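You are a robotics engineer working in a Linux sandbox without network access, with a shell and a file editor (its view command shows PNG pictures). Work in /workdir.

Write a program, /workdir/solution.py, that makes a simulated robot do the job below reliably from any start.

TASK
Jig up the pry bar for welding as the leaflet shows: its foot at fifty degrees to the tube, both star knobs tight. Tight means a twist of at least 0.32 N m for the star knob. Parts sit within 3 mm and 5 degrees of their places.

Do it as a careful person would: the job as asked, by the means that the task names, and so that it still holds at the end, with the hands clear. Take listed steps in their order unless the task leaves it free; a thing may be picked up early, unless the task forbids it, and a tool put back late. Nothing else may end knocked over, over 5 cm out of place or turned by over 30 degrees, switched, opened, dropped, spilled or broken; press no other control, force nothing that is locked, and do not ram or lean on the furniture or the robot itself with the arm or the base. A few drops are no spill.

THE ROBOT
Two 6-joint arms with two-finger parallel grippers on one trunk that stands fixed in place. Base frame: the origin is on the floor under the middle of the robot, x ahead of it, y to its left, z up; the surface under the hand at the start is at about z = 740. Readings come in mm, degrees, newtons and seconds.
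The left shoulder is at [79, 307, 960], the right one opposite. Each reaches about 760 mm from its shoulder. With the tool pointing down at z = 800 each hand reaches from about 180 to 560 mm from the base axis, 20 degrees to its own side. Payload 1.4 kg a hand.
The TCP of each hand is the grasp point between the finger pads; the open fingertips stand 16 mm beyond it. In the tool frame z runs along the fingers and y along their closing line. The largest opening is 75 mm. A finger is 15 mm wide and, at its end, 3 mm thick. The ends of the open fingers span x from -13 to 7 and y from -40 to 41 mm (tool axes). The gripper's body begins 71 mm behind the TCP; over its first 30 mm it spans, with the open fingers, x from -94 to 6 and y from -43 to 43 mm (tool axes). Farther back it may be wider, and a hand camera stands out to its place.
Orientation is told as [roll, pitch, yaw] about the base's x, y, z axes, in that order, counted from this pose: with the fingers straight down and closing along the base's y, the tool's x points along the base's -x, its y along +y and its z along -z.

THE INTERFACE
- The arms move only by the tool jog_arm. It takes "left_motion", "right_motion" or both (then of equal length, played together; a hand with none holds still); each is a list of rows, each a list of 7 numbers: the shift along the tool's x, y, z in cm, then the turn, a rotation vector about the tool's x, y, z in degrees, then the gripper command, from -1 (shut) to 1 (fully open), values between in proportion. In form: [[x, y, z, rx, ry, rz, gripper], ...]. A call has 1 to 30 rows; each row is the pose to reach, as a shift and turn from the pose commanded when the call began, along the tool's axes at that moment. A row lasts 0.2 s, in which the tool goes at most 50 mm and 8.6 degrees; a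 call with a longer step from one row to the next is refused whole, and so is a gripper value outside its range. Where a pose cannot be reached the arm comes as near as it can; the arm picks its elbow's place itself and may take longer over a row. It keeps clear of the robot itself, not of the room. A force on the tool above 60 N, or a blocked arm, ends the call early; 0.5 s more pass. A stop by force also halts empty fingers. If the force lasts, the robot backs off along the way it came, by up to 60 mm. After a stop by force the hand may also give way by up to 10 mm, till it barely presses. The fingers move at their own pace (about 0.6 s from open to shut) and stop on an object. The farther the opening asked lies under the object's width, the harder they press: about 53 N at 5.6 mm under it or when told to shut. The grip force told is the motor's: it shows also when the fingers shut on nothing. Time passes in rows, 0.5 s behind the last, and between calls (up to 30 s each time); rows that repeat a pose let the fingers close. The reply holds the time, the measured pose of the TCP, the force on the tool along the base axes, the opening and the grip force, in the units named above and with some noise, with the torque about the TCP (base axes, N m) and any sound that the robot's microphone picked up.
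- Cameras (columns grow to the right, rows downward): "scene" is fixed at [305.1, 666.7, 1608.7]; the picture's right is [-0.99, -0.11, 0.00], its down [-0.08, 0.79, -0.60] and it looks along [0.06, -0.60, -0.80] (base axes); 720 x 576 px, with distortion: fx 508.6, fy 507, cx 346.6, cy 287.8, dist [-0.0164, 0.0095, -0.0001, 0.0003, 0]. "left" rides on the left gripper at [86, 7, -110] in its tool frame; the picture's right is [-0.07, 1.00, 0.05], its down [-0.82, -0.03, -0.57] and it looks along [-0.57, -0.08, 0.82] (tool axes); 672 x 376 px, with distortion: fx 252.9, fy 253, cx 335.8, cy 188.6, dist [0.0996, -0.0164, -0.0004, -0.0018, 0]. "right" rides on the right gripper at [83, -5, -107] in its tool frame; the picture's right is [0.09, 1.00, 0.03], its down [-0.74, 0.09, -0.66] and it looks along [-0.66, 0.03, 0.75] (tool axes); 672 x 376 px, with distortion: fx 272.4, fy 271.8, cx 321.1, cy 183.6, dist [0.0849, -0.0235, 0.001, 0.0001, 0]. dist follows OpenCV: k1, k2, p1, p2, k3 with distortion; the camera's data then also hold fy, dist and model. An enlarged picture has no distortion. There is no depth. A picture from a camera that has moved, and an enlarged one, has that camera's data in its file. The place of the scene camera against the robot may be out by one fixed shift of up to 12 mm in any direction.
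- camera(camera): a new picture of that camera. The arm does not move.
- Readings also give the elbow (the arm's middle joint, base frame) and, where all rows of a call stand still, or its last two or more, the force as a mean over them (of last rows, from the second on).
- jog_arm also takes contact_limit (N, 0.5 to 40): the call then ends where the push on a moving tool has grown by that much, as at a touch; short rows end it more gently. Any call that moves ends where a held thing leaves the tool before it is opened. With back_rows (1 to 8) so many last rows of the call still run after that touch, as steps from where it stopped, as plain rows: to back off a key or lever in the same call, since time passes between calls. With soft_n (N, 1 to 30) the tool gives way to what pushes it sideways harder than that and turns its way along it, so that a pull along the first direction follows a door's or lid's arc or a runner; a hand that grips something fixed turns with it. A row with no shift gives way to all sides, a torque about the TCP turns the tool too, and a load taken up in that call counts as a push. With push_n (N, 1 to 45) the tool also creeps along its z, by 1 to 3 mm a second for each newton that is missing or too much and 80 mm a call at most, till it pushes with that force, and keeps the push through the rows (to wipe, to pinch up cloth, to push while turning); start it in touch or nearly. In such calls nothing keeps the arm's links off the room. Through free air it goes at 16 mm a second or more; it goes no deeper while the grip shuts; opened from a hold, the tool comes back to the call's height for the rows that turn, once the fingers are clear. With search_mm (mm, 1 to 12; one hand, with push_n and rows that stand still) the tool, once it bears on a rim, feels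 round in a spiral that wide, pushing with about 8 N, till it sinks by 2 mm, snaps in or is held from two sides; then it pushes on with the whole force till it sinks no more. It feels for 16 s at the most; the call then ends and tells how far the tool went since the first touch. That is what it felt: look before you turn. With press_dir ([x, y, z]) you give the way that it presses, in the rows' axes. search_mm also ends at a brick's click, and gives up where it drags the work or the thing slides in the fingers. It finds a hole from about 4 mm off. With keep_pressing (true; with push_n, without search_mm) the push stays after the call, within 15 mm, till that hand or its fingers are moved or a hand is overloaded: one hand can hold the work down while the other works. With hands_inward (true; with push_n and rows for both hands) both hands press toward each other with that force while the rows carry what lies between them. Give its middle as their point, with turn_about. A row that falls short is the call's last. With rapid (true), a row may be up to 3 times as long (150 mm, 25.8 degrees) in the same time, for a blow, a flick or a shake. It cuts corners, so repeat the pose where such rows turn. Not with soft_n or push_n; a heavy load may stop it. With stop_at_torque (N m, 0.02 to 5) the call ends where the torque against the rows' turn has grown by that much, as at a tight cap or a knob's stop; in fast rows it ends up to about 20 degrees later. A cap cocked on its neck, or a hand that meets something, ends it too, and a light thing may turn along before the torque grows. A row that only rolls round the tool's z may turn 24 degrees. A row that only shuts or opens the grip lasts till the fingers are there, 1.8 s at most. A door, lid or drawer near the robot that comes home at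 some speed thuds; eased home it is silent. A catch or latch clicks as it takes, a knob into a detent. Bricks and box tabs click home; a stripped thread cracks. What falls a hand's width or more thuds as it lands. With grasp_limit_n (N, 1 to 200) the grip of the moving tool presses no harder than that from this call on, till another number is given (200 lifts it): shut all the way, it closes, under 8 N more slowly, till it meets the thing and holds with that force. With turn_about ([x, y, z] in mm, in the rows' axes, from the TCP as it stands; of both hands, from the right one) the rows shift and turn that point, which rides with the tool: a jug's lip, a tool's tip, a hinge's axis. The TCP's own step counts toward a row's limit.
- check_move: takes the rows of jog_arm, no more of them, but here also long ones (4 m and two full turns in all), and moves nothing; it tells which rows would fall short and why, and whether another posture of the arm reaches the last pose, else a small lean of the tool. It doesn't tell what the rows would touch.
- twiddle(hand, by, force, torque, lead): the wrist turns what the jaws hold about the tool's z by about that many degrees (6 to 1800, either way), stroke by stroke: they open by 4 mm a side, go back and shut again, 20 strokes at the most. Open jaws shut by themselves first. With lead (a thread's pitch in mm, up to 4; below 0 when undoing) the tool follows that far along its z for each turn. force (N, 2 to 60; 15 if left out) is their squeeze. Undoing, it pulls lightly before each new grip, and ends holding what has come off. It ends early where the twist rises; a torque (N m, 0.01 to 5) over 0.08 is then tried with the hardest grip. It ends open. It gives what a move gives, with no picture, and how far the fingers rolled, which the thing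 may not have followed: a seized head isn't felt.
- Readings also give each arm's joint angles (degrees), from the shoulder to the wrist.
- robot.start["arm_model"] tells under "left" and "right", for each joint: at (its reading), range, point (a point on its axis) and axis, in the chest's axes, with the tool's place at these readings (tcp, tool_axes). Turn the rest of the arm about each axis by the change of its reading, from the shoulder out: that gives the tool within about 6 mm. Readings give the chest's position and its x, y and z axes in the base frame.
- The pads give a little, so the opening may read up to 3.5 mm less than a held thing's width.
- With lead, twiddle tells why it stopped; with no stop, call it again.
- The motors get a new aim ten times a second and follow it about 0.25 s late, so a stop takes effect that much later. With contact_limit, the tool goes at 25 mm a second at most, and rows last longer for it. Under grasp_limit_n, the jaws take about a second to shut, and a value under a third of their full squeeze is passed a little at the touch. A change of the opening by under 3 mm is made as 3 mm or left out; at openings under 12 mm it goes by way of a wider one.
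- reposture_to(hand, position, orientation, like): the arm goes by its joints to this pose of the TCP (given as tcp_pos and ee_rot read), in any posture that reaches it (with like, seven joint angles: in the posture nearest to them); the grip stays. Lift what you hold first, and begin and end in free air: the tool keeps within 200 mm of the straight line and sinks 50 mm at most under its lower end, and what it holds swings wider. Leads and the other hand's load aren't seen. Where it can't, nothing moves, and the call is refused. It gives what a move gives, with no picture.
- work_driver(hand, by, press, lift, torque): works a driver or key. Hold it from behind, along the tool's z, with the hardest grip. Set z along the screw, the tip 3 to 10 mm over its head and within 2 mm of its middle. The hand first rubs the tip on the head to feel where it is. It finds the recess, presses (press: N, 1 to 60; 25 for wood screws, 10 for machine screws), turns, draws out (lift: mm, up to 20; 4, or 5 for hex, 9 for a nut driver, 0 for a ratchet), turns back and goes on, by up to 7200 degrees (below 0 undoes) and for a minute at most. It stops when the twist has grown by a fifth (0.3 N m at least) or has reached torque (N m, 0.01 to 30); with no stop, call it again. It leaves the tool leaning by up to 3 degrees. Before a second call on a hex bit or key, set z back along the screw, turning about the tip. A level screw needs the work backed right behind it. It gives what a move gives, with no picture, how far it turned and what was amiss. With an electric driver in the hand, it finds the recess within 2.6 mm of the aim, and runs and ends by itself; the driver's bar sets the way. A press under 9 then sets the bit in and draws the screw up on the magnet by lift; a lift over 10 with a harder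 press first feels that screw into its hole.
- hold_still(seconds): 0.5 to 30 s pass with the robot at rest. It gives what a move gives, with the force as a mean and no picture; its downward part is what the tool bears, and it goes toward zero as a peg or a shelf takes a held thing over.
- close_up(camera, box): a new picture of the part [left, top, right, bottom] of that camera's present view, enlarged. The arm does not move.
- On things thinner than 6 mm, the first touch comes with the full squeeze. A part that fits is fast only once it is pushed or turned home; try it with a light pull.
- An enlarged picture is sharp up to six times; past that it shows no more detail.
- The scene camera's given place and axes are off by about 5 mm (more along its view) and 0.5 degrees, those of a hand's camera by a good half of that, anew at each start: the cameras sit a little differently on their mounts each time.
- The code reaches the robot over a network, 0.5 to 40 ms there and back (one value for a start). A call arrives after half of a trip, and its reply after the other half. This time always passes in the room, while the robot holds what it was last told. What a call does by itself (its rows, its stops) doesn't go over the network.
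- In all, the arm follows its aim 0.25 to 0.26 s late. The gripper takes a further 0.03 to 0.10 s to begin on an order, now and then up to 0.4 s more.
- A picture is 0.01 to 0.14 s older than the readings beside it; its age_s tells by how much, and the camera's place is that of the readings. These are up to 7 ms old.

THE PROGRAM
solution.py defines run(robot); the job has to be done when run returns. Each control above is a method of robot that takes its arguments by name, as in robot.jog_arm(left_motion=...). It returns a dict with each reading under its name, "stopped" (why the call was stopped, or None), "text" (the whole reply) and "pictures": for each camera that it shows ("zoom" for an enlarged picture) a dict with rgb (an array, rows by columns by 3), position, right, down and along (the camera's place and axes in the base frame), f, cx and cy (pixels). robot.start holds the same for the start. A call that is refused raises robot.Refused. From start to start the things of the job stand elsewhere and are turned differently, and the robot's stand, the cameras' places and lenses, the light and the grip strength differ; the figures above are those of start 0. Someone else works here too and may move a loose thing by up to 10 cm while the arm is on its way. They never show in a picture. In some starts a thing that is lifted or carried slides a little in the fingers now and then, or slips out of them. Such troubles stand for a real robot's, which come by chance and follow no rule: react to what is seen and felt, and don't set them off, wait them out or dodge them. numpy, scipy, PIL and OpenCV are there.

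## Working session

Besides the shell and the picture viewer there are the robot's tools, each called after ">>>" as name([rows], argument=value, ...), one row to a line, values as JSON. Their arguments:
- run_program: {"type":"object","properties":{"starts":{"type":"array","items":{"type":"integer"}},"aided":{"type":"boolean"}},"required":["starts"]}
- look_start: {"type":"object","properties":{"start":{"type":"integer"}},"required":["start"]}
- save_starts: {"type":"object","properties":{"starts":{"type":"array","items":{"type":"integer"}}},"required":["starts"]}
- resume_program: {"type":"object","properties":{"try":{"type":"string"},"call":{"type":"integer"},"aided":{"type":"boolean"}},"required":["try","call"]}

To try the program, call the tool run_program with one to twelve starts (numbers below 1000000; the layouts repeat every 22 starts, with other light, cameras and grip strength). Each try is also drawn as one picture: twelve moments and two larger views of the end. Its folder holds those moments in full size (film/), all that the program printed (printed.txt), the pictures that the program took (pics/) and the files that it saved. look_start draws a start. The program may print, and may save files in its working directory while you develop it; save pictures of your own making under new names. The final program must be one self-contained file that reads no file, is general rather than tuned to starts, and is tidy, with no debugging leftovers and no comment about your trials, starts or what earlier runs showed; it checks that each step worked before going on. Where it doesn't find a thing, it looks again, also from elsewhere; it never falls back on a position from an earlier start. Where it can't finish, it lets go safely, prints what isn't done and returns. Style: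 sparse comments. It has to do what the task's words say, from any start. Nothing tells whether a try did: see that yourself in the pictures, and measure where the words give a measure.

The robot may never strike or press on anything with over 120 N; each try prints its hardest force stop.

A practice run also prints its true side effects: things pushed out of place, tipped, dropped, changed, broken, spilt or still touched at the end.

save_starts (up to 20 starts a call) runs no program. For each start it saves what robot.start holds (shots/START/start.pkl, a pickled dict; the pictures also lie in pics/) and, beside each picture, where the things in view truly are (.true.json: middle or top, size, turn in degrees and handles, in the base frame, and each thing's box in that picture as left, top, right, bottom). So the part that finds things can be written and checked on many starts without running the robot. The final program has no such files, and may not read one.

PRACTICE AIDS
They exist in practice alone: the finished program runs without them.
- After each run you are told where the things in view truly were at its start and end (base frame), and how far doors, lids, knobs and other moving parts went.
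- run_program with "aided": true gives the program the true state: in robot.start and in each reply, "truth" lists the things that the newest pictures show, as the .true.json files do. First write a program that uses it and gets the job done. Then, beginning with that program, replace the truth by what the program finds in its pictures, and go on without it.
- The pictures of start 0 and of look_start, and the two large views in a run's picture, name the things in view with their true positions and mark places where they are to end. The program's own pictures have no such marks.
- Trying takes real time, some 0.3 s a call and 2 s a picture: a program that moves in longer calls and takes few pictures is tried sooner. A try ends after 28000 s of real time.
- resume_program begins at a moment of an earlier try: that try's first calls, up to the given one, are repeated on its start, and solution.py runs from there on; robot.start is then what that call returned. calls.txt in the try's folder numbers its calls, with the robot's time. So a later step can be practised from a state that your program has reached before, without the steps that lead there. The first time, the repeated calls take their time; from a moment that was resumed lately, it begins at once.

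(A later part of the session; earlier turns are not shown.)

```bash
cd /workdir && cat src/a_geom.py src/b_shapes.py
```

```text
import itertools

import cv2
import numpy as np
from scipy import ndimage
from scipy.spatial import ConvexHull, cKDTree
from scipy.spatial.transform import Rotation

X, Y, Z = np.eye(3)


# ---------------------------------------------------------------- geometry

def unit(v):
    v = np.asarray(v, float)
    return v / np.maximum(np.linalg.norm(v, axis=-1, keepdims=True), 1e-12)


def norm(v):
    return np.linalg.norm(v, axis=-1)


def rot(vector_deg):
    vectors = np.array(vector_deg, float)
    return Rotation.from_rotvec(vectors.reshape(-1, 3), degrees=True).as_matrix().reshape(vectors.shape + (3,))


def rotvec(matrix):
    matrices = matrix[..., :3, :3]
    return Rotation.from_matrix(matrices.reshape(-1, 3, 3)).as_rotvec(degrees=True).reshape(matrices.shape[:-1])


def pose(p=(0, 0, 0), R=np.eye(3)):
    p, R = np.asarray(p, float), np.asarray(R, float)
    T = np.zeros(np.broadcast_shapes(p.shape[:-1], R.shape[:-2]) + (4, 4))
    T[..., :3, :3], T[..., :3, 3], T[..., 3, 3] = R, p, 1
    return T


def inv(T):
    Rt = np.swapaxes(T[..., :3, :3], -1, -2)
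    return pose(-(Rt @ T[..., :3, 3:])[..., 0], Rt)


def apply(T, points):
    points = np.asarray(points, float)
    if T.ndim == 2:
        return points @ T[:3, :3].T + T[:3, 3]
    return points @ np.swapaxes(T[..., :3, :3], -1, -2) + T[..., None, :3, 3]


def shifted(T, shift):
    return pose(T[..., :3, 3] + shift, T[..., :3, :3])


def turned(T, vector_deg, about):
    return pose(about) @ pose(R=rot(vector_deg)) @ pose(-np.asarray(about, float)) @ T


def spin(angle):
    return pose(R=rot(np.multiply.outer(angle, Z)))


def blend(A, B, t):
    t = np.asarray(t, float)[..., None]
    return pose(A[:3, 3] + t * (B[:3, 3] - A[:3, 3]), A[:3, :3] @ rot(t * rotvec(inv(A) @ B)))


def gap(A, B):
    """Distance and angle between two poses."""
    return norm(A[..., :3, 3] - B[..., :3, 3]), norm(rotvec(inv(A) @ B))


def angle_between(a, b):
    return np.degrees(np.arccos(np.clip((unit(a) * unit(b)).sum(-1), -1, 1)))


def align(a, b):
    """Shortest turn, as a rotation vector, that takes direction a to b."""
    axis = np.cross(a, b)
    if norm(axis) < 1e-9:
        axis = np.cross(a, X if abs(unit(a)[0]) < 0.9 else Y)
    return unit(axis) * angle_between(a, b)


def heading(v):
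    return np.degrees(np.arctan2(v[..., 1], v[..., 0]))


def wrap(angle, period=360.0):
    return (angle + period / 2) % period - period / 2


def circle(radius, count=24, centre=(0, 0)):
    a = np.arange(count) * 2 * np.pi / count
    return np.c_[np.cos(a), np.sin(a)] * np.reshape(radius, (-1, 1)) + centre


def at_height(xy, z=0.0):
    xy = np.asarray(xy, float)
    return np.concatenate([xy, np.full(xy.shape[:-1] + (1,), float(z))], -1)


# -------------------------------------------------------------- kinematics

SHOULDER, UPPER_ARM, FOREARM, FOREARM_BEND, WRIST = 20.0, 264.0, 252.24, 13.76, 74.0
TOOL = np.array([44.0, 0.0, 166.3])
LOW = np.array([-148.0, -88, 2, -88, -88, -118])
HIGH = np.array([148.0, 118, 175, 88, 88, 118])


def link_frames(base, q):
    """Frames of the six joints and the tool for joint angles in this file's convention."""
    q = np.asarray(q, float)
    bend = np.radians(FOREARM_BEND)
    chain = [(base, Z), (SHOULDER * X, Y), (UPPER_ARM * Z, Y),
             (FOREARM * np.array([-np.sin(bend), 0, np.cos(bend)]), Y), (WRIST * Z, X), (0 * Z, Z)]
    T, frames = np.eye(4), []
    for i, (offset, axis) in enumerate(chain):
        T = T @ pose(offset, rot(q[..., i, None] * axis))
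        frames.append(T)
    return frames + [T @ pose(TOOL)]


def forward(base, q):
    return link_frames(base, q)[-1]


def inverse(base, T):
    """Joint angles for tool poses, and their least distance from a joint's end in degrees."""
    R = T[..., :3, :3]
    w = T[..., :3, 3] - R @ TOOL - base
    pan = np.arctan2(w[..., 1], w[..., 0])
    out = np.stack([np.cos(pan), np.sin(pan), 0 * pan], -1)
    side = np.cross(Z, out)
    pitch = np.arctan2((R[..., 2] * out).sum(-1), R[..., 2, 2]) % (2 * np.pi)
    swing = -np.arcsin(np.clip((R[..., 2] * side).sum(-1), -1, 1))
    roll = np.arctan2((R[..., 0] * side).sum(-1), (R[..., 1] * side).sum(-1))
    r = norm(w[..., :2]) - SHOULDER - WRIST * np.sin(pitch)
    h = w[..., 2] - WRIST * np.cos(pitch)
    cosine = (r * r + h * h - UPPER_ARM ** 2 - FOREARM ** 2) / (2 * UPPER_ARM * FOREARM)
    fold = np.arccos(np.clip(cosine, -1, 1))
    lift = np.arctan2(r, h) - np.arctan2(FOREARM * np.sin(fold), UPPER_ARM + FOREARM * np.cos(fold))
    elbow = fold + np.radians(FOREARM_BEND)
    q = np.degrees(np.stack([pan, lift, elbow, pitch - lift - elbow, swing, roll], -1))
    spare = UPPER_ARM + FOREARM - np.hypot(r, h)
    return q, np.minimum(np.minimum(q - LOW, HIGH - q).min(-1), spare / 2)


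# ------------------------------------------------------------------ shapes

class Body:
    """A union of convex solids, each given as its corners and its face planes."""

    def __init__(self, solids=()):
        self.solids = list(solids)
        self.low = np.array([c.min(0) for c, _ in self.solids]).reshape(-1, 3)
        self.high = np.array([c.max(0) for c, _ in self.solids]).reshape(-1, 3)

    @staticmethod
    def of(*clouds):
        hulls = [ConvexHull(cloud) for cloud in clouds]
        return Body((h.points[h.vertices], np.unique(h.equations.round(6), axis=0)) for h in hulls)

    def __add__(self, other):
        return Body(self.solids + other.solids)

    def moved(self, T):
        back = inv(T)
        return Body((apply(T, corners), planes @ back) for corners, planes in self.solids)

    def skin(self, step):
        """Points spread over the surface, the corners first."""
        clouds = [corners for corners, _ in self.solids]
        for corners, _ in self.solids:
            for triangle in corners[ConvexHull(corners).simplices]:
                count = int(2 * norm(triangle - np.roll(triangle, 1, 0)).max() / step) + 1
                i, j = np.triu_indices(count + 1)
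                clouds.append(np.c_[i, j - i, count - j] / count @ triangle)
        points = np.vstack(clouds)
        points = points[self.distance(points, 1) > -0.3]
        tree, free = cKDTree(points), np.ones(len(points), bool)
        for i, point in enumerate(points):
            if free[i]:
                free[tree.query_ball_point(point, 0.8 * step)] = False
                free[i] = True
        return points[free]

    def between(self, a, b, radius):
        """The solids that come near the line from a to b."""
        line = a + np.linspace(0, 1, 60)[:, None, None] ** 2 * (b - a)
        near = norm(line - np.clip(line, self.low, self.high)).min(0) < radius
        return Body(s for s, keep in zip(self.solids, near) if keep)

    def distance(self, points, limit=40.0):
        """Distance of each point from the body, below zero inside it, told up to the limit."""
        flat = np.reshape(points, (-1, 3))
        result = np.full(len(flat), float(limit))
        if self.solids:
            close = np.flatnonzero(flat[:, 2] < self.high[:, 2].max() + limit)
            x, y, z = np.ascontiguousarray(flat[close].T)
            for (_, planes), low, high in zip(self.solids, self.low - limit, self.high + limit):
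                i = np.flatnonzero((y > low[1]) & (y < high[1]))
                i = close[i[(x[i] > low[0]) & (x[i] < high[0]) & (z[i] > low[2]) & (z[i] < high[2])]]
                if len(i):
                    result[i] = np.minimum(result[i], (planes[:, :3] @ flat[i].T + planes[:, 3:]).max(0))
        return result.reshape(np.shape(points)[:-1])

    def hides(self, points, eye, shrink=0.15):
        if not self.solids or not len(points):
            return np.zeros(len(points), bool)
        planes = np.concatenate([p for _, p in self.solids])
        first = np.cumsum([0] + [len(p) for _, p in self.solids[:-1]])
        a = planes[:, :3] @ points.T + planes[:, 3:] + shrink
        rate = a - (planes[:, :3] @ eye + planes[:, 3] + shrink)[:, None]
        t = a / np.where(np.abs(rate) < 1e-9, -1e-9, rate)
        enter = np.maximum.reduceat(np.where(rate > 1e-9, t, 0), first)
        leave = np.minimum.reduceat(np.where(rate > 1e-9, 1, t), first)
        return (np.maximum(enter, 0) < np.minimum(leave, 1)).any(0)


def prism(outline, z0, z1):
    return np.vstack([at_height(outline, z0), at_height(outline, z1)])


def box(xs, ys, zs):
    return np.array(list(itertools.product(xs, ys, zs)), float)


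def lathe(profile, centre=(0, 0), count=28):
    return np.vstack([at_height(circle(r, count, centre), z) for r, z in profile])


def rod(a, b, radius):
    a, b = np.asarray(a, float), np.asarray(b, float)
    return apply(pose(a, rot(align(Z, b - a))), prism(circle(radius * 1.08, 8), 0, norm(b - a)))


def along(path, step):
    """Points along a polyline, with the line's direction and the length that each stands for."""
    path, rows = np.asarray(path, float), []
    for a, b in zip(path, path[1:]):
        count = max(1, round(norm(b - a) / step))
        rows += [(a + (i + 0.5) / count * (b - a), unit(b - a), norm(b - a) / count) for i in range(count)]
    return [np.array(column) for column in zip(*rows)]


def loop(outline):
    return np.vstack([outline, outline[:1]])


class Shape:
    """A thing's solids, and the edges by which a camera knows it."""

    def __init__(self, painted, plain=(), holes=(), scale=1.0, step=2.5, bevel=0.0):
        painted, plain = [c * scale for c in painted], [c * scale for c in plain]
        self.paint = Body.of(*painted)
        self.body = self.paint + Body.of(*plain)
        self.corners = np.vstack([c for c, _ in self.body.solids])
        self.centre = (self.paint.low.min(0) + self.paint.high.max(0)) / 2
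        self.radius = norm(self.corners - self.centre).max()
        edges = []
        for k, cloud in enumerate(painted + plain):
            hull = ConvexHull(cloud)
            normals = hull.equations[:, :3]
            for (i, corner), j in np.ndenumerate(hull.neighbors):
                if i < j and normals[i] @ normals[j] < 0.9999:
                    ends = cloud[np.delete(hull.simplices[i], corner)]
                    edges += [(*row, normals[i], normals[j], k < len(painted)) for row in zip(*along(ends, step))]
        P, D, _, N, _, _ = (np.array(column) for column in zip(*edges))
        probes = circle(0.2, 144)[1::2] @ np.stack([N, np.cross(D, N)], 1) + P[:, None]
        buried = (self.body.distance(probes, 1) < 0).sum(1)
        edges = [e for e, count in zip(edges, buried) if count not in (36, 72)]
        for outline, z, facing in holes:
            rim = loop(at_height(outline, z) * scale)
            edges += [(*row, facing * Z, facing * Z, True) for row in zip(*along(rim, step))]
        self.points, self.tangents, self.lengths, self.left, self.right, self.tinted = (
            np.array(column) for column in zip(*edges))
        fold = (self.left * self.right).sum(1)
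        self.rounded = (fold > 0.9) & (fold < 0.9999)
        self.inset = bevel * (fold < 0.5)

    def visible(self, eye):
        """The edge points seen from the eye, and for those on the outline the outward direction."""
        ray = eye - self.points
        left, right = (self.left * ray).sum(1) > 0, (self.right * ray).sum(1) > 0
        i = np.flatnonzero((left != right) | (left & ~self.rounded))
        i = i[~self.body.hides(self.points[i], eye)]
        outward = unit(np.cross(self.tangents[i], ray[i]))
        outward *= np.sign((outward * (self.left[i] + self.right[i])).sum(1, keepdims=True))
        outline = left[i] != right[i]
        beyond = self.points[i] + outward - unit(ray[i]) * 2 * self.radius
        outline[outline] = ~self.paint.hides(beyond[outline], eye)
        return i, outward * outline[:, None]


# The jig at its drawn size, in mm. The origin is the middle of the plate's top, the lettering at +y.
PLATE_TOP, STUD_TOP = 24.0, 60.0
PIN_HOLES = [(-182.8, -48), (87.7, -89.2), (154.45, -33.9)]
SADDLE_HOLES = [(-125, -48), (-35, -48)]
CHILL_HOLE = (30, -48)
BLOCK_HOLES = [(86, 4), (120, 16)]
SPARE_HOLES = [(-175, 60), (30, 60), (170, -75)]
HEEL_HOLES = [(-125, 30), (-35, 30)]
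STUDS = [(-125, -6), (-35, -6)]
HOLES = at_height(PIN_HOLES + SADDLE_HOLES + [CHILL_HOLE] + BLOCK_HOLES + SPARE_HOLES + HEEL_HOLES)

SQUARE = np.array([(-1.0, -1), (1, -1), (1, 1), (-1, 1)])
BLOCK_OUTLINE = np.array([(-14, -18), (50.5, -18), (76.2, 12.6), (-14, 23)])
TUBE_OUTLINE = np.array([(-202, -20), (61.2, -20), (94.8, 20), (-202, 20)])
FOOT_OUTLINE = np.array([(4.0, 0), (0, -4), (0, -16), (8, -24), (39, -24), (126, -2.5), (126, 0)])


def plate_marks():
    """Points, directions and widths of the lines painted on the plate."""
    rings = [(c, 12.2) for c in PIN_HOLES] + [(CHILL_HOLE, 11.7)] + [(c, 10.7) for c in BLOCK_HOLES]
    lines = [(loop(circle(r / np.cos(np.pi / 20), 20, c)), 2.0) for c, r in rings]
    lines += [([(121, -28), (-172, -28), (-172, -68), (88, -68)], 1.2), ([(87.7, -73), (166.7, 21.2)], 1.2),
              ([(168, 17.6), (129.6, -59.7), (109.8, -83.6), (100, -84.3)], 1.2)]
    lines += [([(x, 76.5), (x, 88)], 2.3) for x in (-138.4, -127.4, -101.7, -78.7, -53.6, -1.1, 10.5, 47, 84.3)]
    lines += [([(x, y), (x + 6, y)], 1.9) for x in (12.3, 48.8) for y in (77.6, 82.4, 86.9)]
    sampled = [along(at_height(path), 3.5) for path, _ in lines]
    P, D = np.vstack([s[0] for s in sampled]), np.vstack([s[1] for s in sampled])
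    widths = np.concatenate([np.full(len(s[0]), width) for s, (_, width) in zip(sampled, lines)])
    on_plate = P[:, 1] > -98
    return P[on_plate], D[on_plate], widths[on_plate]


MARK_POINTS, MARK_TANGENTS, MARK_WIDTHS = plate_marks()


def plate_shape(scale):
    studs = [prism(circle(4, 16, c), 0, STUD_TOP) for c in STUDS]
    return Shape([box((-200, 200), (-100, 100), (-12, 0))], studs, scale=scale, step=8)


def part_shapes(scale):
    def peg(radius, length, centre=(0, 0)):
        return lathe([(radius, 0), (radius, 1.2 - length), (radius - 1.2, -length)], centre, 20)

    wall = np.array([(x, y, z) for x in (-14, 14) for y, z in ((20.5, 0), (28, 0), (28, 28), (23.5, 28), (20.5, 23))])
    arc = np.radians(np.arange(-30, 31, 7.5))
    lobe = np.c_[np.cos(arc), np.sin(arc)] * (17.4 + 1.6 * np.cos(6 * arc))[:, None]
    star = [apply(spin(a), prism(np.vstack([lobe, -lobe]), 7, 21)) for a in (0, 60, 120)]
    return {
        "pin": Shape([lathe([(9.3, 0), (10, 0.7), (10, 31), (9, 32)])], [peg(6, 13)], scale=scale),
        "chill": Shape([prism(circle(16, 32), 0, 15)], [peg(6, 12)], scale=scale),
        "saddle": Shape([box((-14, 14), (-28, 28), (0, 15)), wall, wall * (1, -1, 1)],
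                        [np.vstack([at_height(7 * SQUARE), at_height(6.3 * SQUARE, -12)])], scale=scale),
        "block": Shape([prism(BLOCK_OUTLINE, 0, 26)], [peg(6, 12), peg(6, 12, (34, 12))], scale=scale, step=3),
        "tube": Shape([prism(TUBE_OUTLINE, 0, 20)], holes=[(circle(10.8), 20, 1), (circle(10.8), 0, -1)],
                      scale=scale, step=4),
        "sleeve": Shape([lathe([(9, 0), (10, 1), (10, 33), (9, 34)])],
                        holes=[(circle(7.2), 34, 1), (circle(7.2), 0, -1)], scale=scale),
        "foot": Shape([prism(FOOT_OUTLINE, 0, 44)],
                      holes=[(circle(7.5, 20, (21, -12)), 44, 1), (circle(7.5, 20, (21, -12)), 0, -1)],
                      scale=scale, step=3),
        "strap": Shape([box((-11, 11), (-54, 44), (35, 45)), box((-11, 11), (28, 44), (0, 45))],
                       [peg(4, 7, (0, 36))], [(circle(5, 16), 45, 1), (circle(5, 16), 35, -1)], scale, 3),
        "knob": Shape(star, [prism(circle(8, 20), 0, 7)], [(circle(4.5, 16), 21, 1), (circle(4.5, 16), 0, -1)], scale),
    }


def jig_board_shape(scale):
    bores = [circle(7.5, 12, c) for c in ((-123, 68), (-123, 13), (-123, -42), (-45, -19), (-33, -53))]
    return Shape([box((-160, 160), (-105, 105), (0, 18))], [box((34, 50), (-100, 19), (18, 53))],
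                 [(bore, 18, 1) for bore in bores], scale, 6)


def bar_board_shape(stretch=1.0):
    rails = [box((x - 8, x + 8), (19, 93), (12, 24)) for x in (-108, 108)]
    return Shape([box((-160, 160), (-105, 105), (0, 12))], rails, scale=stretch, step=6)


def leaflet_shape():
    face = np.array([(x, y, z) for y in (-224, 224) for x, z in ((0, 0), (3, 0), (151, 283), (154, 282))])
    return Shape([face], step=12)


# The hand in its tool frame; a finger's y counts from the face of its pad.
FINGER_TIP = box((-6.5, 5.9), (0, 2.9), [15.2])
FINGER_KNEE = np.array([(6, 0.3, -12), (6, 7.7, -12), (-30, 0.8, -12), (-30, 7.7, -12)])
FINGER_ROOT = np.array([(6, 3, -51), (6, 23.9, -51), (-70, 5, -51), (-70, 22, -51)])
FINGER = [np.vstack([FINGER_TIP, FINGER_KNEE]), np.vstack([FINGER_KNEE, FINGER_ROOT]),
          np.vstack([box((-94, 6), (5, 24), (-64, -51)), box([-57], (5, 19), [-39])])]
FINGERS = [Body.of(*[cloud * (1, side, 1) for cloud in FINGER]) for side in (1, -1)]
PALM = Body.of(box((-94, 6), (-43, 43), (-86, -59)))
MOTOR = Body.of(rod((-44, 0, -86), (-44, 0, -195), 30))
LINKS = [Body.of(rod((0, 0, -100), (0, 0, 35), 48)),
         Body.of(box((-35, 35), (-45, 45), (-35, 299))),
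         Body.of(box((-92, -28), (-35, 35), (-20, 277)), box((-92, 35), (-45, 45), (-35, 70))),
         Body.of(box((-100, 32), (-35, 35), (20, 108)))]
TRUNK = Body.of(box((-70, 165), (-422, 422), (815, 862)), rod((0, 0, 0), (0, 0, 820), 90),
                rod((-32, 0, 860), (-32, 0, 1560), 26), box((-90, 40), (-110, 110), (1540, 1680)))


def jaws(width):
    return FINGERS[0].moved(pose(Y * width / 2)) + FINGERS[1].moved(pose(-Y * width / 2)) + PALM


def finger_shape(width):
    """The outline of both fingers as the hand's camera sees it."""
    shape = Shape([(cloud + Y * width / 2) * (1, side, 1) for cloud in FINGER[:2] for side in (1, -1)], step=1.2)
    shape.rounded[:] = True
    shape.lengths *= np.where(shape.points[:, 2] > 15, 4, shape.points[:, 2] > -36)
    return shape
```

```bash
cd /workdir && cat src/c_vision.py src/d_arm.py
```

```text
# ------------------------------------------------------------------ vision

def camera_pose(picture):
    axes = np.c_[picture["right"], picture["down"], picture["along"]]
    return pose(picture["position"], Rotation.from_matrix(axes).as_matrix())


def lookup(image, pixels, method=cv2.INTER_LINEAR):
    flat = np.reshape(pixels, (-1, 2)).astype(np.float32)
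    grid = np.resize(flat, (len(flat) // 1024 + 1, 1024, 2))
    values = cv2.remap(image, grid, None, method).reshape((-1,) + image.shape[2:])
    return values[:len(flat)].reshape(np.shape(pixels)[:-1] + image.shape[2:])


class View:
    """An undistorted picture, the pose of its camera, and the robot's body at that moment."""

    def __init__(self, picture, T, robot_body):
        self.rgb, self.T, self.robot_body = picture["rgb"], T, robot_body
        self.f, self.middle = picture["f"], np.array([picture["cx"], picture["cy"]]) - 0.5
        self.size = np.array(self.rgb.shape[1::-1])

    @property
    def eye(self):
        return self.T[:3, 3]

    def project(self, points):
        local = (points - self.eye) @ self.T[:3, :3]
        return local[..., :2] / np.maximum(local[..., 2:], 1) * self.f + self.middle

    def ground(self, pixels, height):
        rays = at_height((pixels - self.middle) / self.f, 1) @ self.T[:3, :3].T
        return self.eye + rays * (height - self.eye[2]) / np.minimum(rays[..., 2:], -1e-3)

    def inside(self, pixels, margin=2):
        return ((pixels >= margin) & (pixels < self.size - 1 - margin)).all(-1)

    def smooth(self, sigma):
        return cv2.GaussianBlur(self.rgb.astype(np.float32), (0, 0), sigma)

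    def edges(self, points, tangents, reach, widths=None, colour=None, outward=None):
        """What the picture offers near model edges: the way across each, offsets along it in mm, and strengths."""
        pixels = self.project(points)
        across = unit(np.cross(tangents, points - self.eye))
        lengthwise = unit(self.project(points + 0.1 * tangents) - pixels)
        normal = lengthwise[:, ::-1] * (1, -1)
        gain = ((self.project(points + 0.1 * across) - pixels) * normal).sum(1) * 10
        normal, gain = normal * np.sign(gain)[:, None], np.maximum(np.abs(gain), 1e-3)
        span = max(reach * np.median(gain), 2.5)
        blur = max(0.7, span / 14) if widths is None else 0.7
        steps = np.arange(-span, span + 0.01, 0.7 * blur)
        image = self.smooth(blur)
        line = pixels[:, None] + steps[:, None] * normal[:, None]

        def slope(at, direction):
            return lookup(image, at + blur * direction[:, None]) - lookup(image, at - blur * direction[:, None])

        if widths is None:
            response = norm(slope(line, normal))
            clean = np.maximum(response - 1.2 * norm(slope(line, lengthwise)), 0)
        else:
            half = (self.project(points + np.cross(Z, tangents) * widths[:, None] / 2) - pixels) * normal
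            half = (np.maximum(np.abs(half.sum(1)), 1.2)[:, None] * normal)[:, None]
            rise, fall = slope(line - half, normal)[..., 0], -slope(line + half, normal)[..., 0]
            clean = response = 1.7 * np.sqrt(np.maximum(rise, 0) * np.maximum(fall, 0))
        before, peak, after = response[:, :-2], response[:, 1:-1], response[:, 2:]
        clean, line = clean[:, 1:-1], line[:, 1:-1]
        floor = 4 + 0.06 * lookup(image, line).mean(-1)
        strength = clean ** 2 / (clean ** 2 + floor ** 2) * (peak >= before) * (peak > after) * self.inside(line, 3)
        strength *= 0.7 + 0.3 * clean / np.maximum(clean.max(1, keepdims=True), 1e-6)
        fraction = np.clip(0.5 * (before - after) / np.minimum(before - 2 * peak + after, -1e-6), -1, 1)
        if colour:
            side = np.sign((outward * across).sum(1))
            out = (side[:, None] * normal * (1 + 1.5 * blur))[:, None]
            inner, outer = colour(lookup(image, line - out)), colour(lookup(image, line + out))
            strength *= 0.15 + 0.85 * np.where(side[:, None], inner * (1 - 0.5 * outer), np.maximum(inner, outer))
        return across, (steps[1:-1] + 0.7 * blur * fraction) / gain[:, None], strength, 1 / gain


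class Thing:
    """A shape at a pose in the room."""

    def __init__(self, kind, shape, T):
        self.kind, self.shape, self.T = kind, shape, T

    @property
    def centre(self):
        return apply(self.T, self.shape.centre)

    @property
    def body(self):
        return self.shape.body.moved(self.T)

    def sight(self, view, T, cover, reach):
        shape = self.shape
        i, outward = shape.visible(apply(inv(T), view.eye))
        points = apply(T, shape.points[i] - outward * shape.inset[i, None])
        tangents = shape.tangents[i] @ T[:3, :3].T
        lengths = shape.lengths[i] * norm(np.cross(tangents, unit(points - view.eye)))
        seen = view.inside(view.project(points), 4) & ~cover.hides(points, view.eye)
        if seen.sum() < 3:
            return None
        colour = COLOURS.get(self.kind)
        offers = view.edges(points[seen], tangents[seen], reach, None, colour, outward[seen] @ T[:3, :3].T)
        return (points[seen], lengths[seen]) + offers


class Plate(Thing):
    """The jig plate, known by the lines painted on it."""

    def __init__(self, T, scale):
        super().__init__("plate", plate_shape(scale), T)
        self.scale = scale

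    def at(self, xy, z=0.0, yaw=0.0):
        return self.T @ pose(at_height(xy, z) * self.scale) @ spin(yaw)

    def sight(self, view, T, cover, reach):
        points, tangents = apply(T, MARK_POINTS * self.scale), MARK_TANGENTS @ T[:3, :3].T
        seen = view.inside(view.project(points), 4) & ~cover.hides(points, view.eye, -0.7)
        if seen.sum() < 3:
            return None
        return (points[seen], np.full(seen.sum(), 3.5)) + view.edges(points[seen], tangents[seen], reach,
                                                                    MARK_WIDTHS[seen] * self.scale)


class Fit:
    """The rigid motion of some things that lays their edges best onto the pictures.

    The spread (mm, degrees) or a full information matrix tells how far they may move,
    the slack how far each camera may be off, and the reaches how far edges are sought in each round.
    """

    def __init__(self, things, views, others=Body(), spread=(5, 10), reaches=(4, 2, 1), slack=0.0):
        self.centre = centre = np.mean([thing.centre for thing in things], 0)
        radius = max(norm(thing.centre - centre) + thing.shape.radius for thing in things)
        covers = [(others + view.robot_body).between(centre, view.eye, radius + 15) for view in views]
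        prior = np.diag(np.r_[np.zeros(6), np.repeat(np.maximum(np.broadcast_to(slack, len(views)), 0.01), 3) ** -2.0])
        prior[:6, :6] = spread if np.ndim(spread) == 2 else np.diag(np.repeat(spread, 3) ** -2.0)
        x = np.zeros(len(prior))
        self.expected, self.found, normal = np.zeros(len(views)), np.zeros(len(views)), prior
        for reach in reaches:
            blocks = []
            for v, (view, cover) in enumerate(zip(views, covers)):
                motion = shifted(self.motion_of(x), x[6 + 3 * v:9 + 3 * v])
                for thing in things:
                    sight = thing.sight(view, motion @ thing.T, cover, reach)
                    if sight:
                        points, lengths, across = sight[:3]
                        J = np.zeros((len(points), len(x)))
                        J[:, :3] = J[:, 6 + 3 * v:9 + 3 * v] = across
                        J[:, 3:6] = np.radians(np.cross(points - apply(motion, centre), across))
                        blocks.append((v, J, lengths, *sight[3:]))
            step = np.zeros(len(x))
            for share in (0.7, 0.45, 0.3, 0.2):
                normal, pull = prior.copy(), -prior @ x
                self.expected[:], self.found[:] = 0, 0
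                for v, J, lengths, offsets, strength, pixel in blocks:
                    misses = offsets - (J @ step)[:, None]
                    merit = strength / (1 + (misses / (share * reach + 0.7 * pixel[:, None])) ** 2) ** 2
                    best = np.arange(len(J)), merit.argmax(1)
                    weight = merit[best] * lengths / 10 / ((0.3 * pixel) ** 2 + 0.1 ** 2)
                    normal += J.T @ (J * weight[:, None])
                    pull += J.T @ (weight * offsets[best])
                    self.expected[v] += lengths.sum()
                    self.found[v] += lengths @ (strength / (1 + (misses / (0.5 + 0.6 * pixel[:, None])) ** 4)).max(1)
                step = np.linalg.solve(normal, pull)
            x[3:6], step[3:6] = rotvec(rot(step[3:6]) @ rot(x[3:6])), 0
            x += step
        self.motion, self.shifts = self.motion_of(x), x[6:].reshape(-1, 3)
        self.T = self.motion @ things[0].T
        self.covariance = np.linalg.inv(normal)[:6, :6]
        self.support = self.found.sum() / (self.expected.sum() + 10)

    def motion_of(self, x):
        return shifted(turned(np.eye(4), x[3:6], self.centre), x[:3])


COLOURS = {"finger": lambda rgb: 1 / (1 + (rgb.max(-1) / 80) ** 4)}


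def climb(score, poses, centre, stages, rng):
    """Improves the best of many poses by ever smaller random steps about a point of the thing."""
    values = score(poses)
    for keep, count, shift, turn in stages:
        poses = poses[np.argsort(-values)[:keep]]
        steps = rng.normal(size=(len(poses), count, 6)) * np.r_[np.broadcast_to(shift, 3), np.broadcast_to(turn, 3)]
        steps[:, 0] = 0
        R = rot(steps[..., 3:]) @ poses[:, None, :3, :3]
        tried = pose(apply(poses, [centre]) + steps[..., :3] - R @ centre, R)
        table = score(tried.reshape(-1, 4, 4)).reshape(len(poses), count)
        poses, values = tried[np.arange(len(poses)), table.argmax(1)], table.max(1)
    order = np.argsort(-values)
    return poses[order], values[order]


def dark_spots(view):
    light = np.log(view.smooth(1.2).max(2) + 10)
    return cv2.morphologyEx(light, cv2.MORPH_BLACKHAT, np.ones((25, 25))) > 0.6


def plate_guesses(view, height):
    """Poses of a plate of the drawn size that put two of its holes on two dark spots."""
    _, _, stats, middles = cv2.connectedComponentsWithStats(dark_spots(view).astype(np.uint8))
    spots = view.ground(middles, height)
    cell = norm(np.cross(view.ground(middles + (1, 0), height) - spots, view.ground(middles + (0, 1), height) - spots))
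    area = stats[:, 4] * cell
    spots = spots[(area > 40) & (area < 420) & (stats[:, 4] > 0.45 * stats[:, 2] * stats[:, 3])]
    guesses = [np.zeros((0, 4, 4))]
    for a, b in itertools.combinations(HOLES[[0, 2, 3, 5, 7, 8, 9, 10]], 2):
        ratio = norm(spots[:, None] - spots) / norm(b - a)
        i, j = np.nonzero((ratio > 0.86) & (ratio < 1.12))
        if norm(b - a) > 150 and len(i):
            R = spin(heading(spots[j] - spots[i]) - heading(b - a))[:, :3, :3]
            guesses.append(pose(view.eye + (spots[i] - view.eye) / ratio[i, j, None] - R @ a, R))
    return np.concatenate(guesses)


def seek_plate(view, guesses, scale, rng):
    def nearness(mask):
        near = np.exp(-cv2.distanceTransform((~mask).astype(np.uint8), cv2.DIST_L2, 3) / 4)
        return near - cv2.blur(near, (41, 41))

    lines = cv2.morphologyEx(view.smooth(0.7)[..., 0], cv2.MORPH_TOPHAT, np.ones((7, 7))) > 18
    cues = [(nearness(lines), MARK_POINTS[::6] * scale), (nearness(dark_spots(view)), HOLES * scale)]

    def score(poses):
        return sum(lookup(image, view.project(apply(poses, points))).mean(1) for image, points in cues)

    plate, fits = Plate(np.eye(4), scale), []
    for plate.T in climb(score, guesses, np.zeros(3), [(40, 60, 3, 1.5), (12, 100, 1.5, 0.8)], rng)[0][:5]:
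        fits.append(Fit([plate], [view], spread=(20, 5), reaches=(10, 6, 3, 1.5)))
    return max(fits, key=lambda fit: fit.found[0])


# -------------------------------------------------------------------- arms

class Trouble(Exception):
    """A step did not go as planned."""


OPEN = 75.0
# How far the joints' zeros, the arm's foot, the camera's mount, the sag and the plate's size may be off.
ERROR_SPREAD = np.r_[2, 1.5, 1.5, 3, 3, 3, 20, 12, 12, 0.6, 0.8, 1, 3, 3, 3, 0.3, 0.3, 0.3, 0.2, 0.2, 0.3, 0.3, 1]
SAG = np.array([0.15, 0.15, 0.45, 0.45])
JOINT_PLAY = 0.09


class Arm:
    """One arm: its readings, its moves, and a model of where its hand truly is."""

    def __init__(self, robot, side):
        self.robot, self.side, self.sign = robot, side, 1 if side == "left" else -1
        self.base = np.round(robot.start["chest position"]) + (60, 300 * self.sign, 0)
        self.read(robot.start)
        self.aim, self.opening = self.q, OPEN
        picture = robot.start["pictures"][side]
        self.given_mount = inv(forward(self.base, self.q)) @ camera_pose(picture)
        self.lens = View(picture, np.eye(4), None)
        self.error = np.zeros(len(ERROR_SPREAD))
        self.sightings, self.mount_fit = [], None
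        self.load, self.grip = None, None
        housing = apply(self.given_mount, box((-12, 12), (-12, 12), (-26, 0)))
        self.fittings = MOTOR + Body.of(housing, rod((-16, 0, -121), housing.mean(0), 6))

    def read(self, reply):
        R = Rotation.from_euler("xyz", reply[self.side + "_ee_rot"], degrees=True).as_matrix()
        self.q = inverse(self.base, pose(reply[self.side + "_tcp_pos"], R @ np.diag([-1, 1, -1])))[0]
        self.width = reply[self.side + "_width"]
        self.reply = reply

    def read_picture(self, picture):
        """A picture tells the arm's posture afresh."""
        self.q = inverse(self.base, camera_pose(picture) @ inv(self.given_mount))[0]

    def foot(self, error):
        return pose(self.base + error[6:9], rot(error[9:12]))

    @staticmethod
    def flex(q, error):
        lift, elbow, pitch = np.moveaxis(np.radians(np.cumsum(q[..., 1:4], -1)), -1, 0)
        swing = np.radians(q[..., 4])
        hand = np.sin(pitch) * np.cos(swing)
        fore = np.sin(elbow - np.radians(FOREARM_BEND)) + 0.3 * hand - 1
        levers = np.stack([0 * lift, 1.5 * np.sin(lift) + fore, fore, hand, np.cos(pitch) * np.sin(swing), 0 * lift], -1)
        return error[:6] + levers * np.r_[0, SAG + error[18:22], 0]

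    def tool_at(self, q, error=None):
        error = self.error if error is None else error
        return self.foot(error) @ forward(0 * X, q + self.flex(q, error))

    @property
    def tool(self):
        return self.tool_at(self.q)

    def mount(self, error=None):
        error = self.error if error is None else error
        return shifted(turned(self.given_mount, error[15:18], self.given_mount[:3, 3]), error[12:15])

    def joints(self, T):
        """The joint readings that truly bring the tool to these poses, and their margin to the joints' ends."""
        q, margin = inverse(0 * X, inv(self.foot(self.error)) @ T)
        q = q - self.flex(q, self.error)
        straight = (q[..., 2] - FOREARM_BEND - 8) / 2
        return q, np.minimum(np.minimum(q - LOW, HIGH - q).min(-1), np.minimum(straight, margin + 4))

    def body(self, q=None, fittings=True):
        q = self.q if q is None else q
        frames = self.foot(self.error) @ np.array(link_frames(0 * X, q + self.flex(q, self.error)))
        hand = (jaws(self.width) + (self.fittings if fittings else Body())).moved(frames[-1])
        return sum((link.moved(frame) for link, frame in zip(LINKS, frames)), hand)

    def note(self, view, fit):
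        """Keeps where a picture of the plate shows the hand's camera to have been."""
        nudged = self.tool_at(self.q + JOINT_PLAY * np.eye(6)) @ inv(self.tool)
        play = np.c_[apply(nudged, [fit.centre])[:, 0] - fit.centre, rotvec(nudged)]
        whiten = np.linalg.inv(np.linalg.cholesky(fit.covariance + play.T @ play))
        self.sightings.append((self.q, inv(view.T) @ fit.motion, fit.centre, whiten))

    def note_fingers(self, views):
        """Finds the camera's place on the hand from where it sees the open fingers."""
        for view in views:
            view.T, view.robot_body = self.given_mount, Body()
        fingers = Thing("finger", finger_shape(OPEN), np.eye(4))
        fit = Fit([fingers], views, spread=(6, 0.3), reaches=(9, 5, 2.5, 1))
        fit.covariance += np.diag(np.repeat((0.3, 0.3), 3) ** 2)
        self.mount_fit = fit if fit.support > 0.35 else None

    def calibrate(self, origin, size_spread=1e-5):
        """Fits the model to all sightings; returns by what factor the plate is larger than assumed."""
        q, seen, centres, whiten = (np.array(column) for column in zip(*self.sightings))

        def misses(x):
            error = x * ERROR_SPREAD
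            cameras = self.tool_at(q, error) @ self.mount(error)
            cameras[:, :3, 3] = origin + (cameras[:, :3, 3] - origin) / (1 + error[-1] * size_spread)
            motion = cameras @ seen
            table = (whiten @ np.c_[apply(motion, centres[:, None])[:, 0] - centres, rotvec(motion)][..., None])[..., 0]
            if self.mount_fit:
                fit = self.mount_fit
                motion = self.mount(error) @ inv(self.given_mount) @ fit.motion
                miss = np.r_[apply(motion, fit.centre) - fit.centre, rotvec(motion)]
                table = np.vstack([table, np.linalg.solve(np.linalg.cholesky(fit.covariance), miss)])
            return table

        x = self.error / ERROR_SPREAD
        for round_ in range(5):
            table = misses(x)
            weight = np.repeat(1 / (1 + (table ** 2).sum(1) / 25 * (round_ > 1 or len(q) > 4)), 6)
            J = np.stack([(misses(x + step) - table).ravel() / 1e-3 for step in 1e-3 * np.eye(len(x))], 1)
            x = x - np.linalg.solve(J.T @ (J * weight[:, None]) + np.eye(len(x)), J.T @ (weight * table.ravel()) + x)
        self.error = x * ERROR_SPREAD
        return 1 + self.error[-1] * size_spread

    def send(self, path, openings=None, **options):
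        """Plays joint waypoints, one a row; returns why the arm stopped early, if it did."""
        path = np.reshape(path, (-1, 6))
        openings = np.broadcast_to(self.opening if openings is None else openings, len(path))
        for rows in np.array_split(np.arange(len(path)), -(-len(path) // 30)):
            steps = inv(forward(self.base, self.aim)) @ forward(self.base, path[rows])
            motion = np.c_[steps[:, :3, 3] / 10, rotvec(steps), np.clip(2 * openings[rows] / OPEN - 1, -1, 1)]
            self.read(self.robot.jog_arm(**{self.side + "_motion": motion.tolist()}, **options))
            self.aim, self.opening = path[rows[-1]], openings[rows[-1]]
            if self.reply["stopped"] or "push_n" in options or "soft_n" in options:
                self.aim = self.q
                return self.reply["stopped"]
        return None

    def rows(self, corners, step=45.0, turn=8.0):
        """Waypoints through the corners of a joint path that start and end gently."""
        fine = np.concatenate([np.linspace(a, b, 30) for a, b in zip([self.aim] + list(corners), corners)])
        tools = forward(self.base, fine)
        distance, angle = gap(tools[:-1], tools[1:])
        clock = np.r_[0, np.cumsum(np.maximum(distance / step, angle / turn) + 1e-9)]
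        count = int(np.ceil(clock[-1] + 0.99))
        pace = np.r_[0.5, np.ones(count - 2), 0.5] if count > 1 else np.ones(1)
        times = np.cumsum(pace) / pace.sum() * clock[-1]
        return np.stack([np.interp(times, clock, column) for column in fine.T], 1)

    def move(self, corners, **options):
        stopped = self.send(self.rows(corners, *((30, 6) if self.load else ())), **options)
        if stopped:
            raise Trouble(f"the {self.side} arm was stopped: {stopped}")
```

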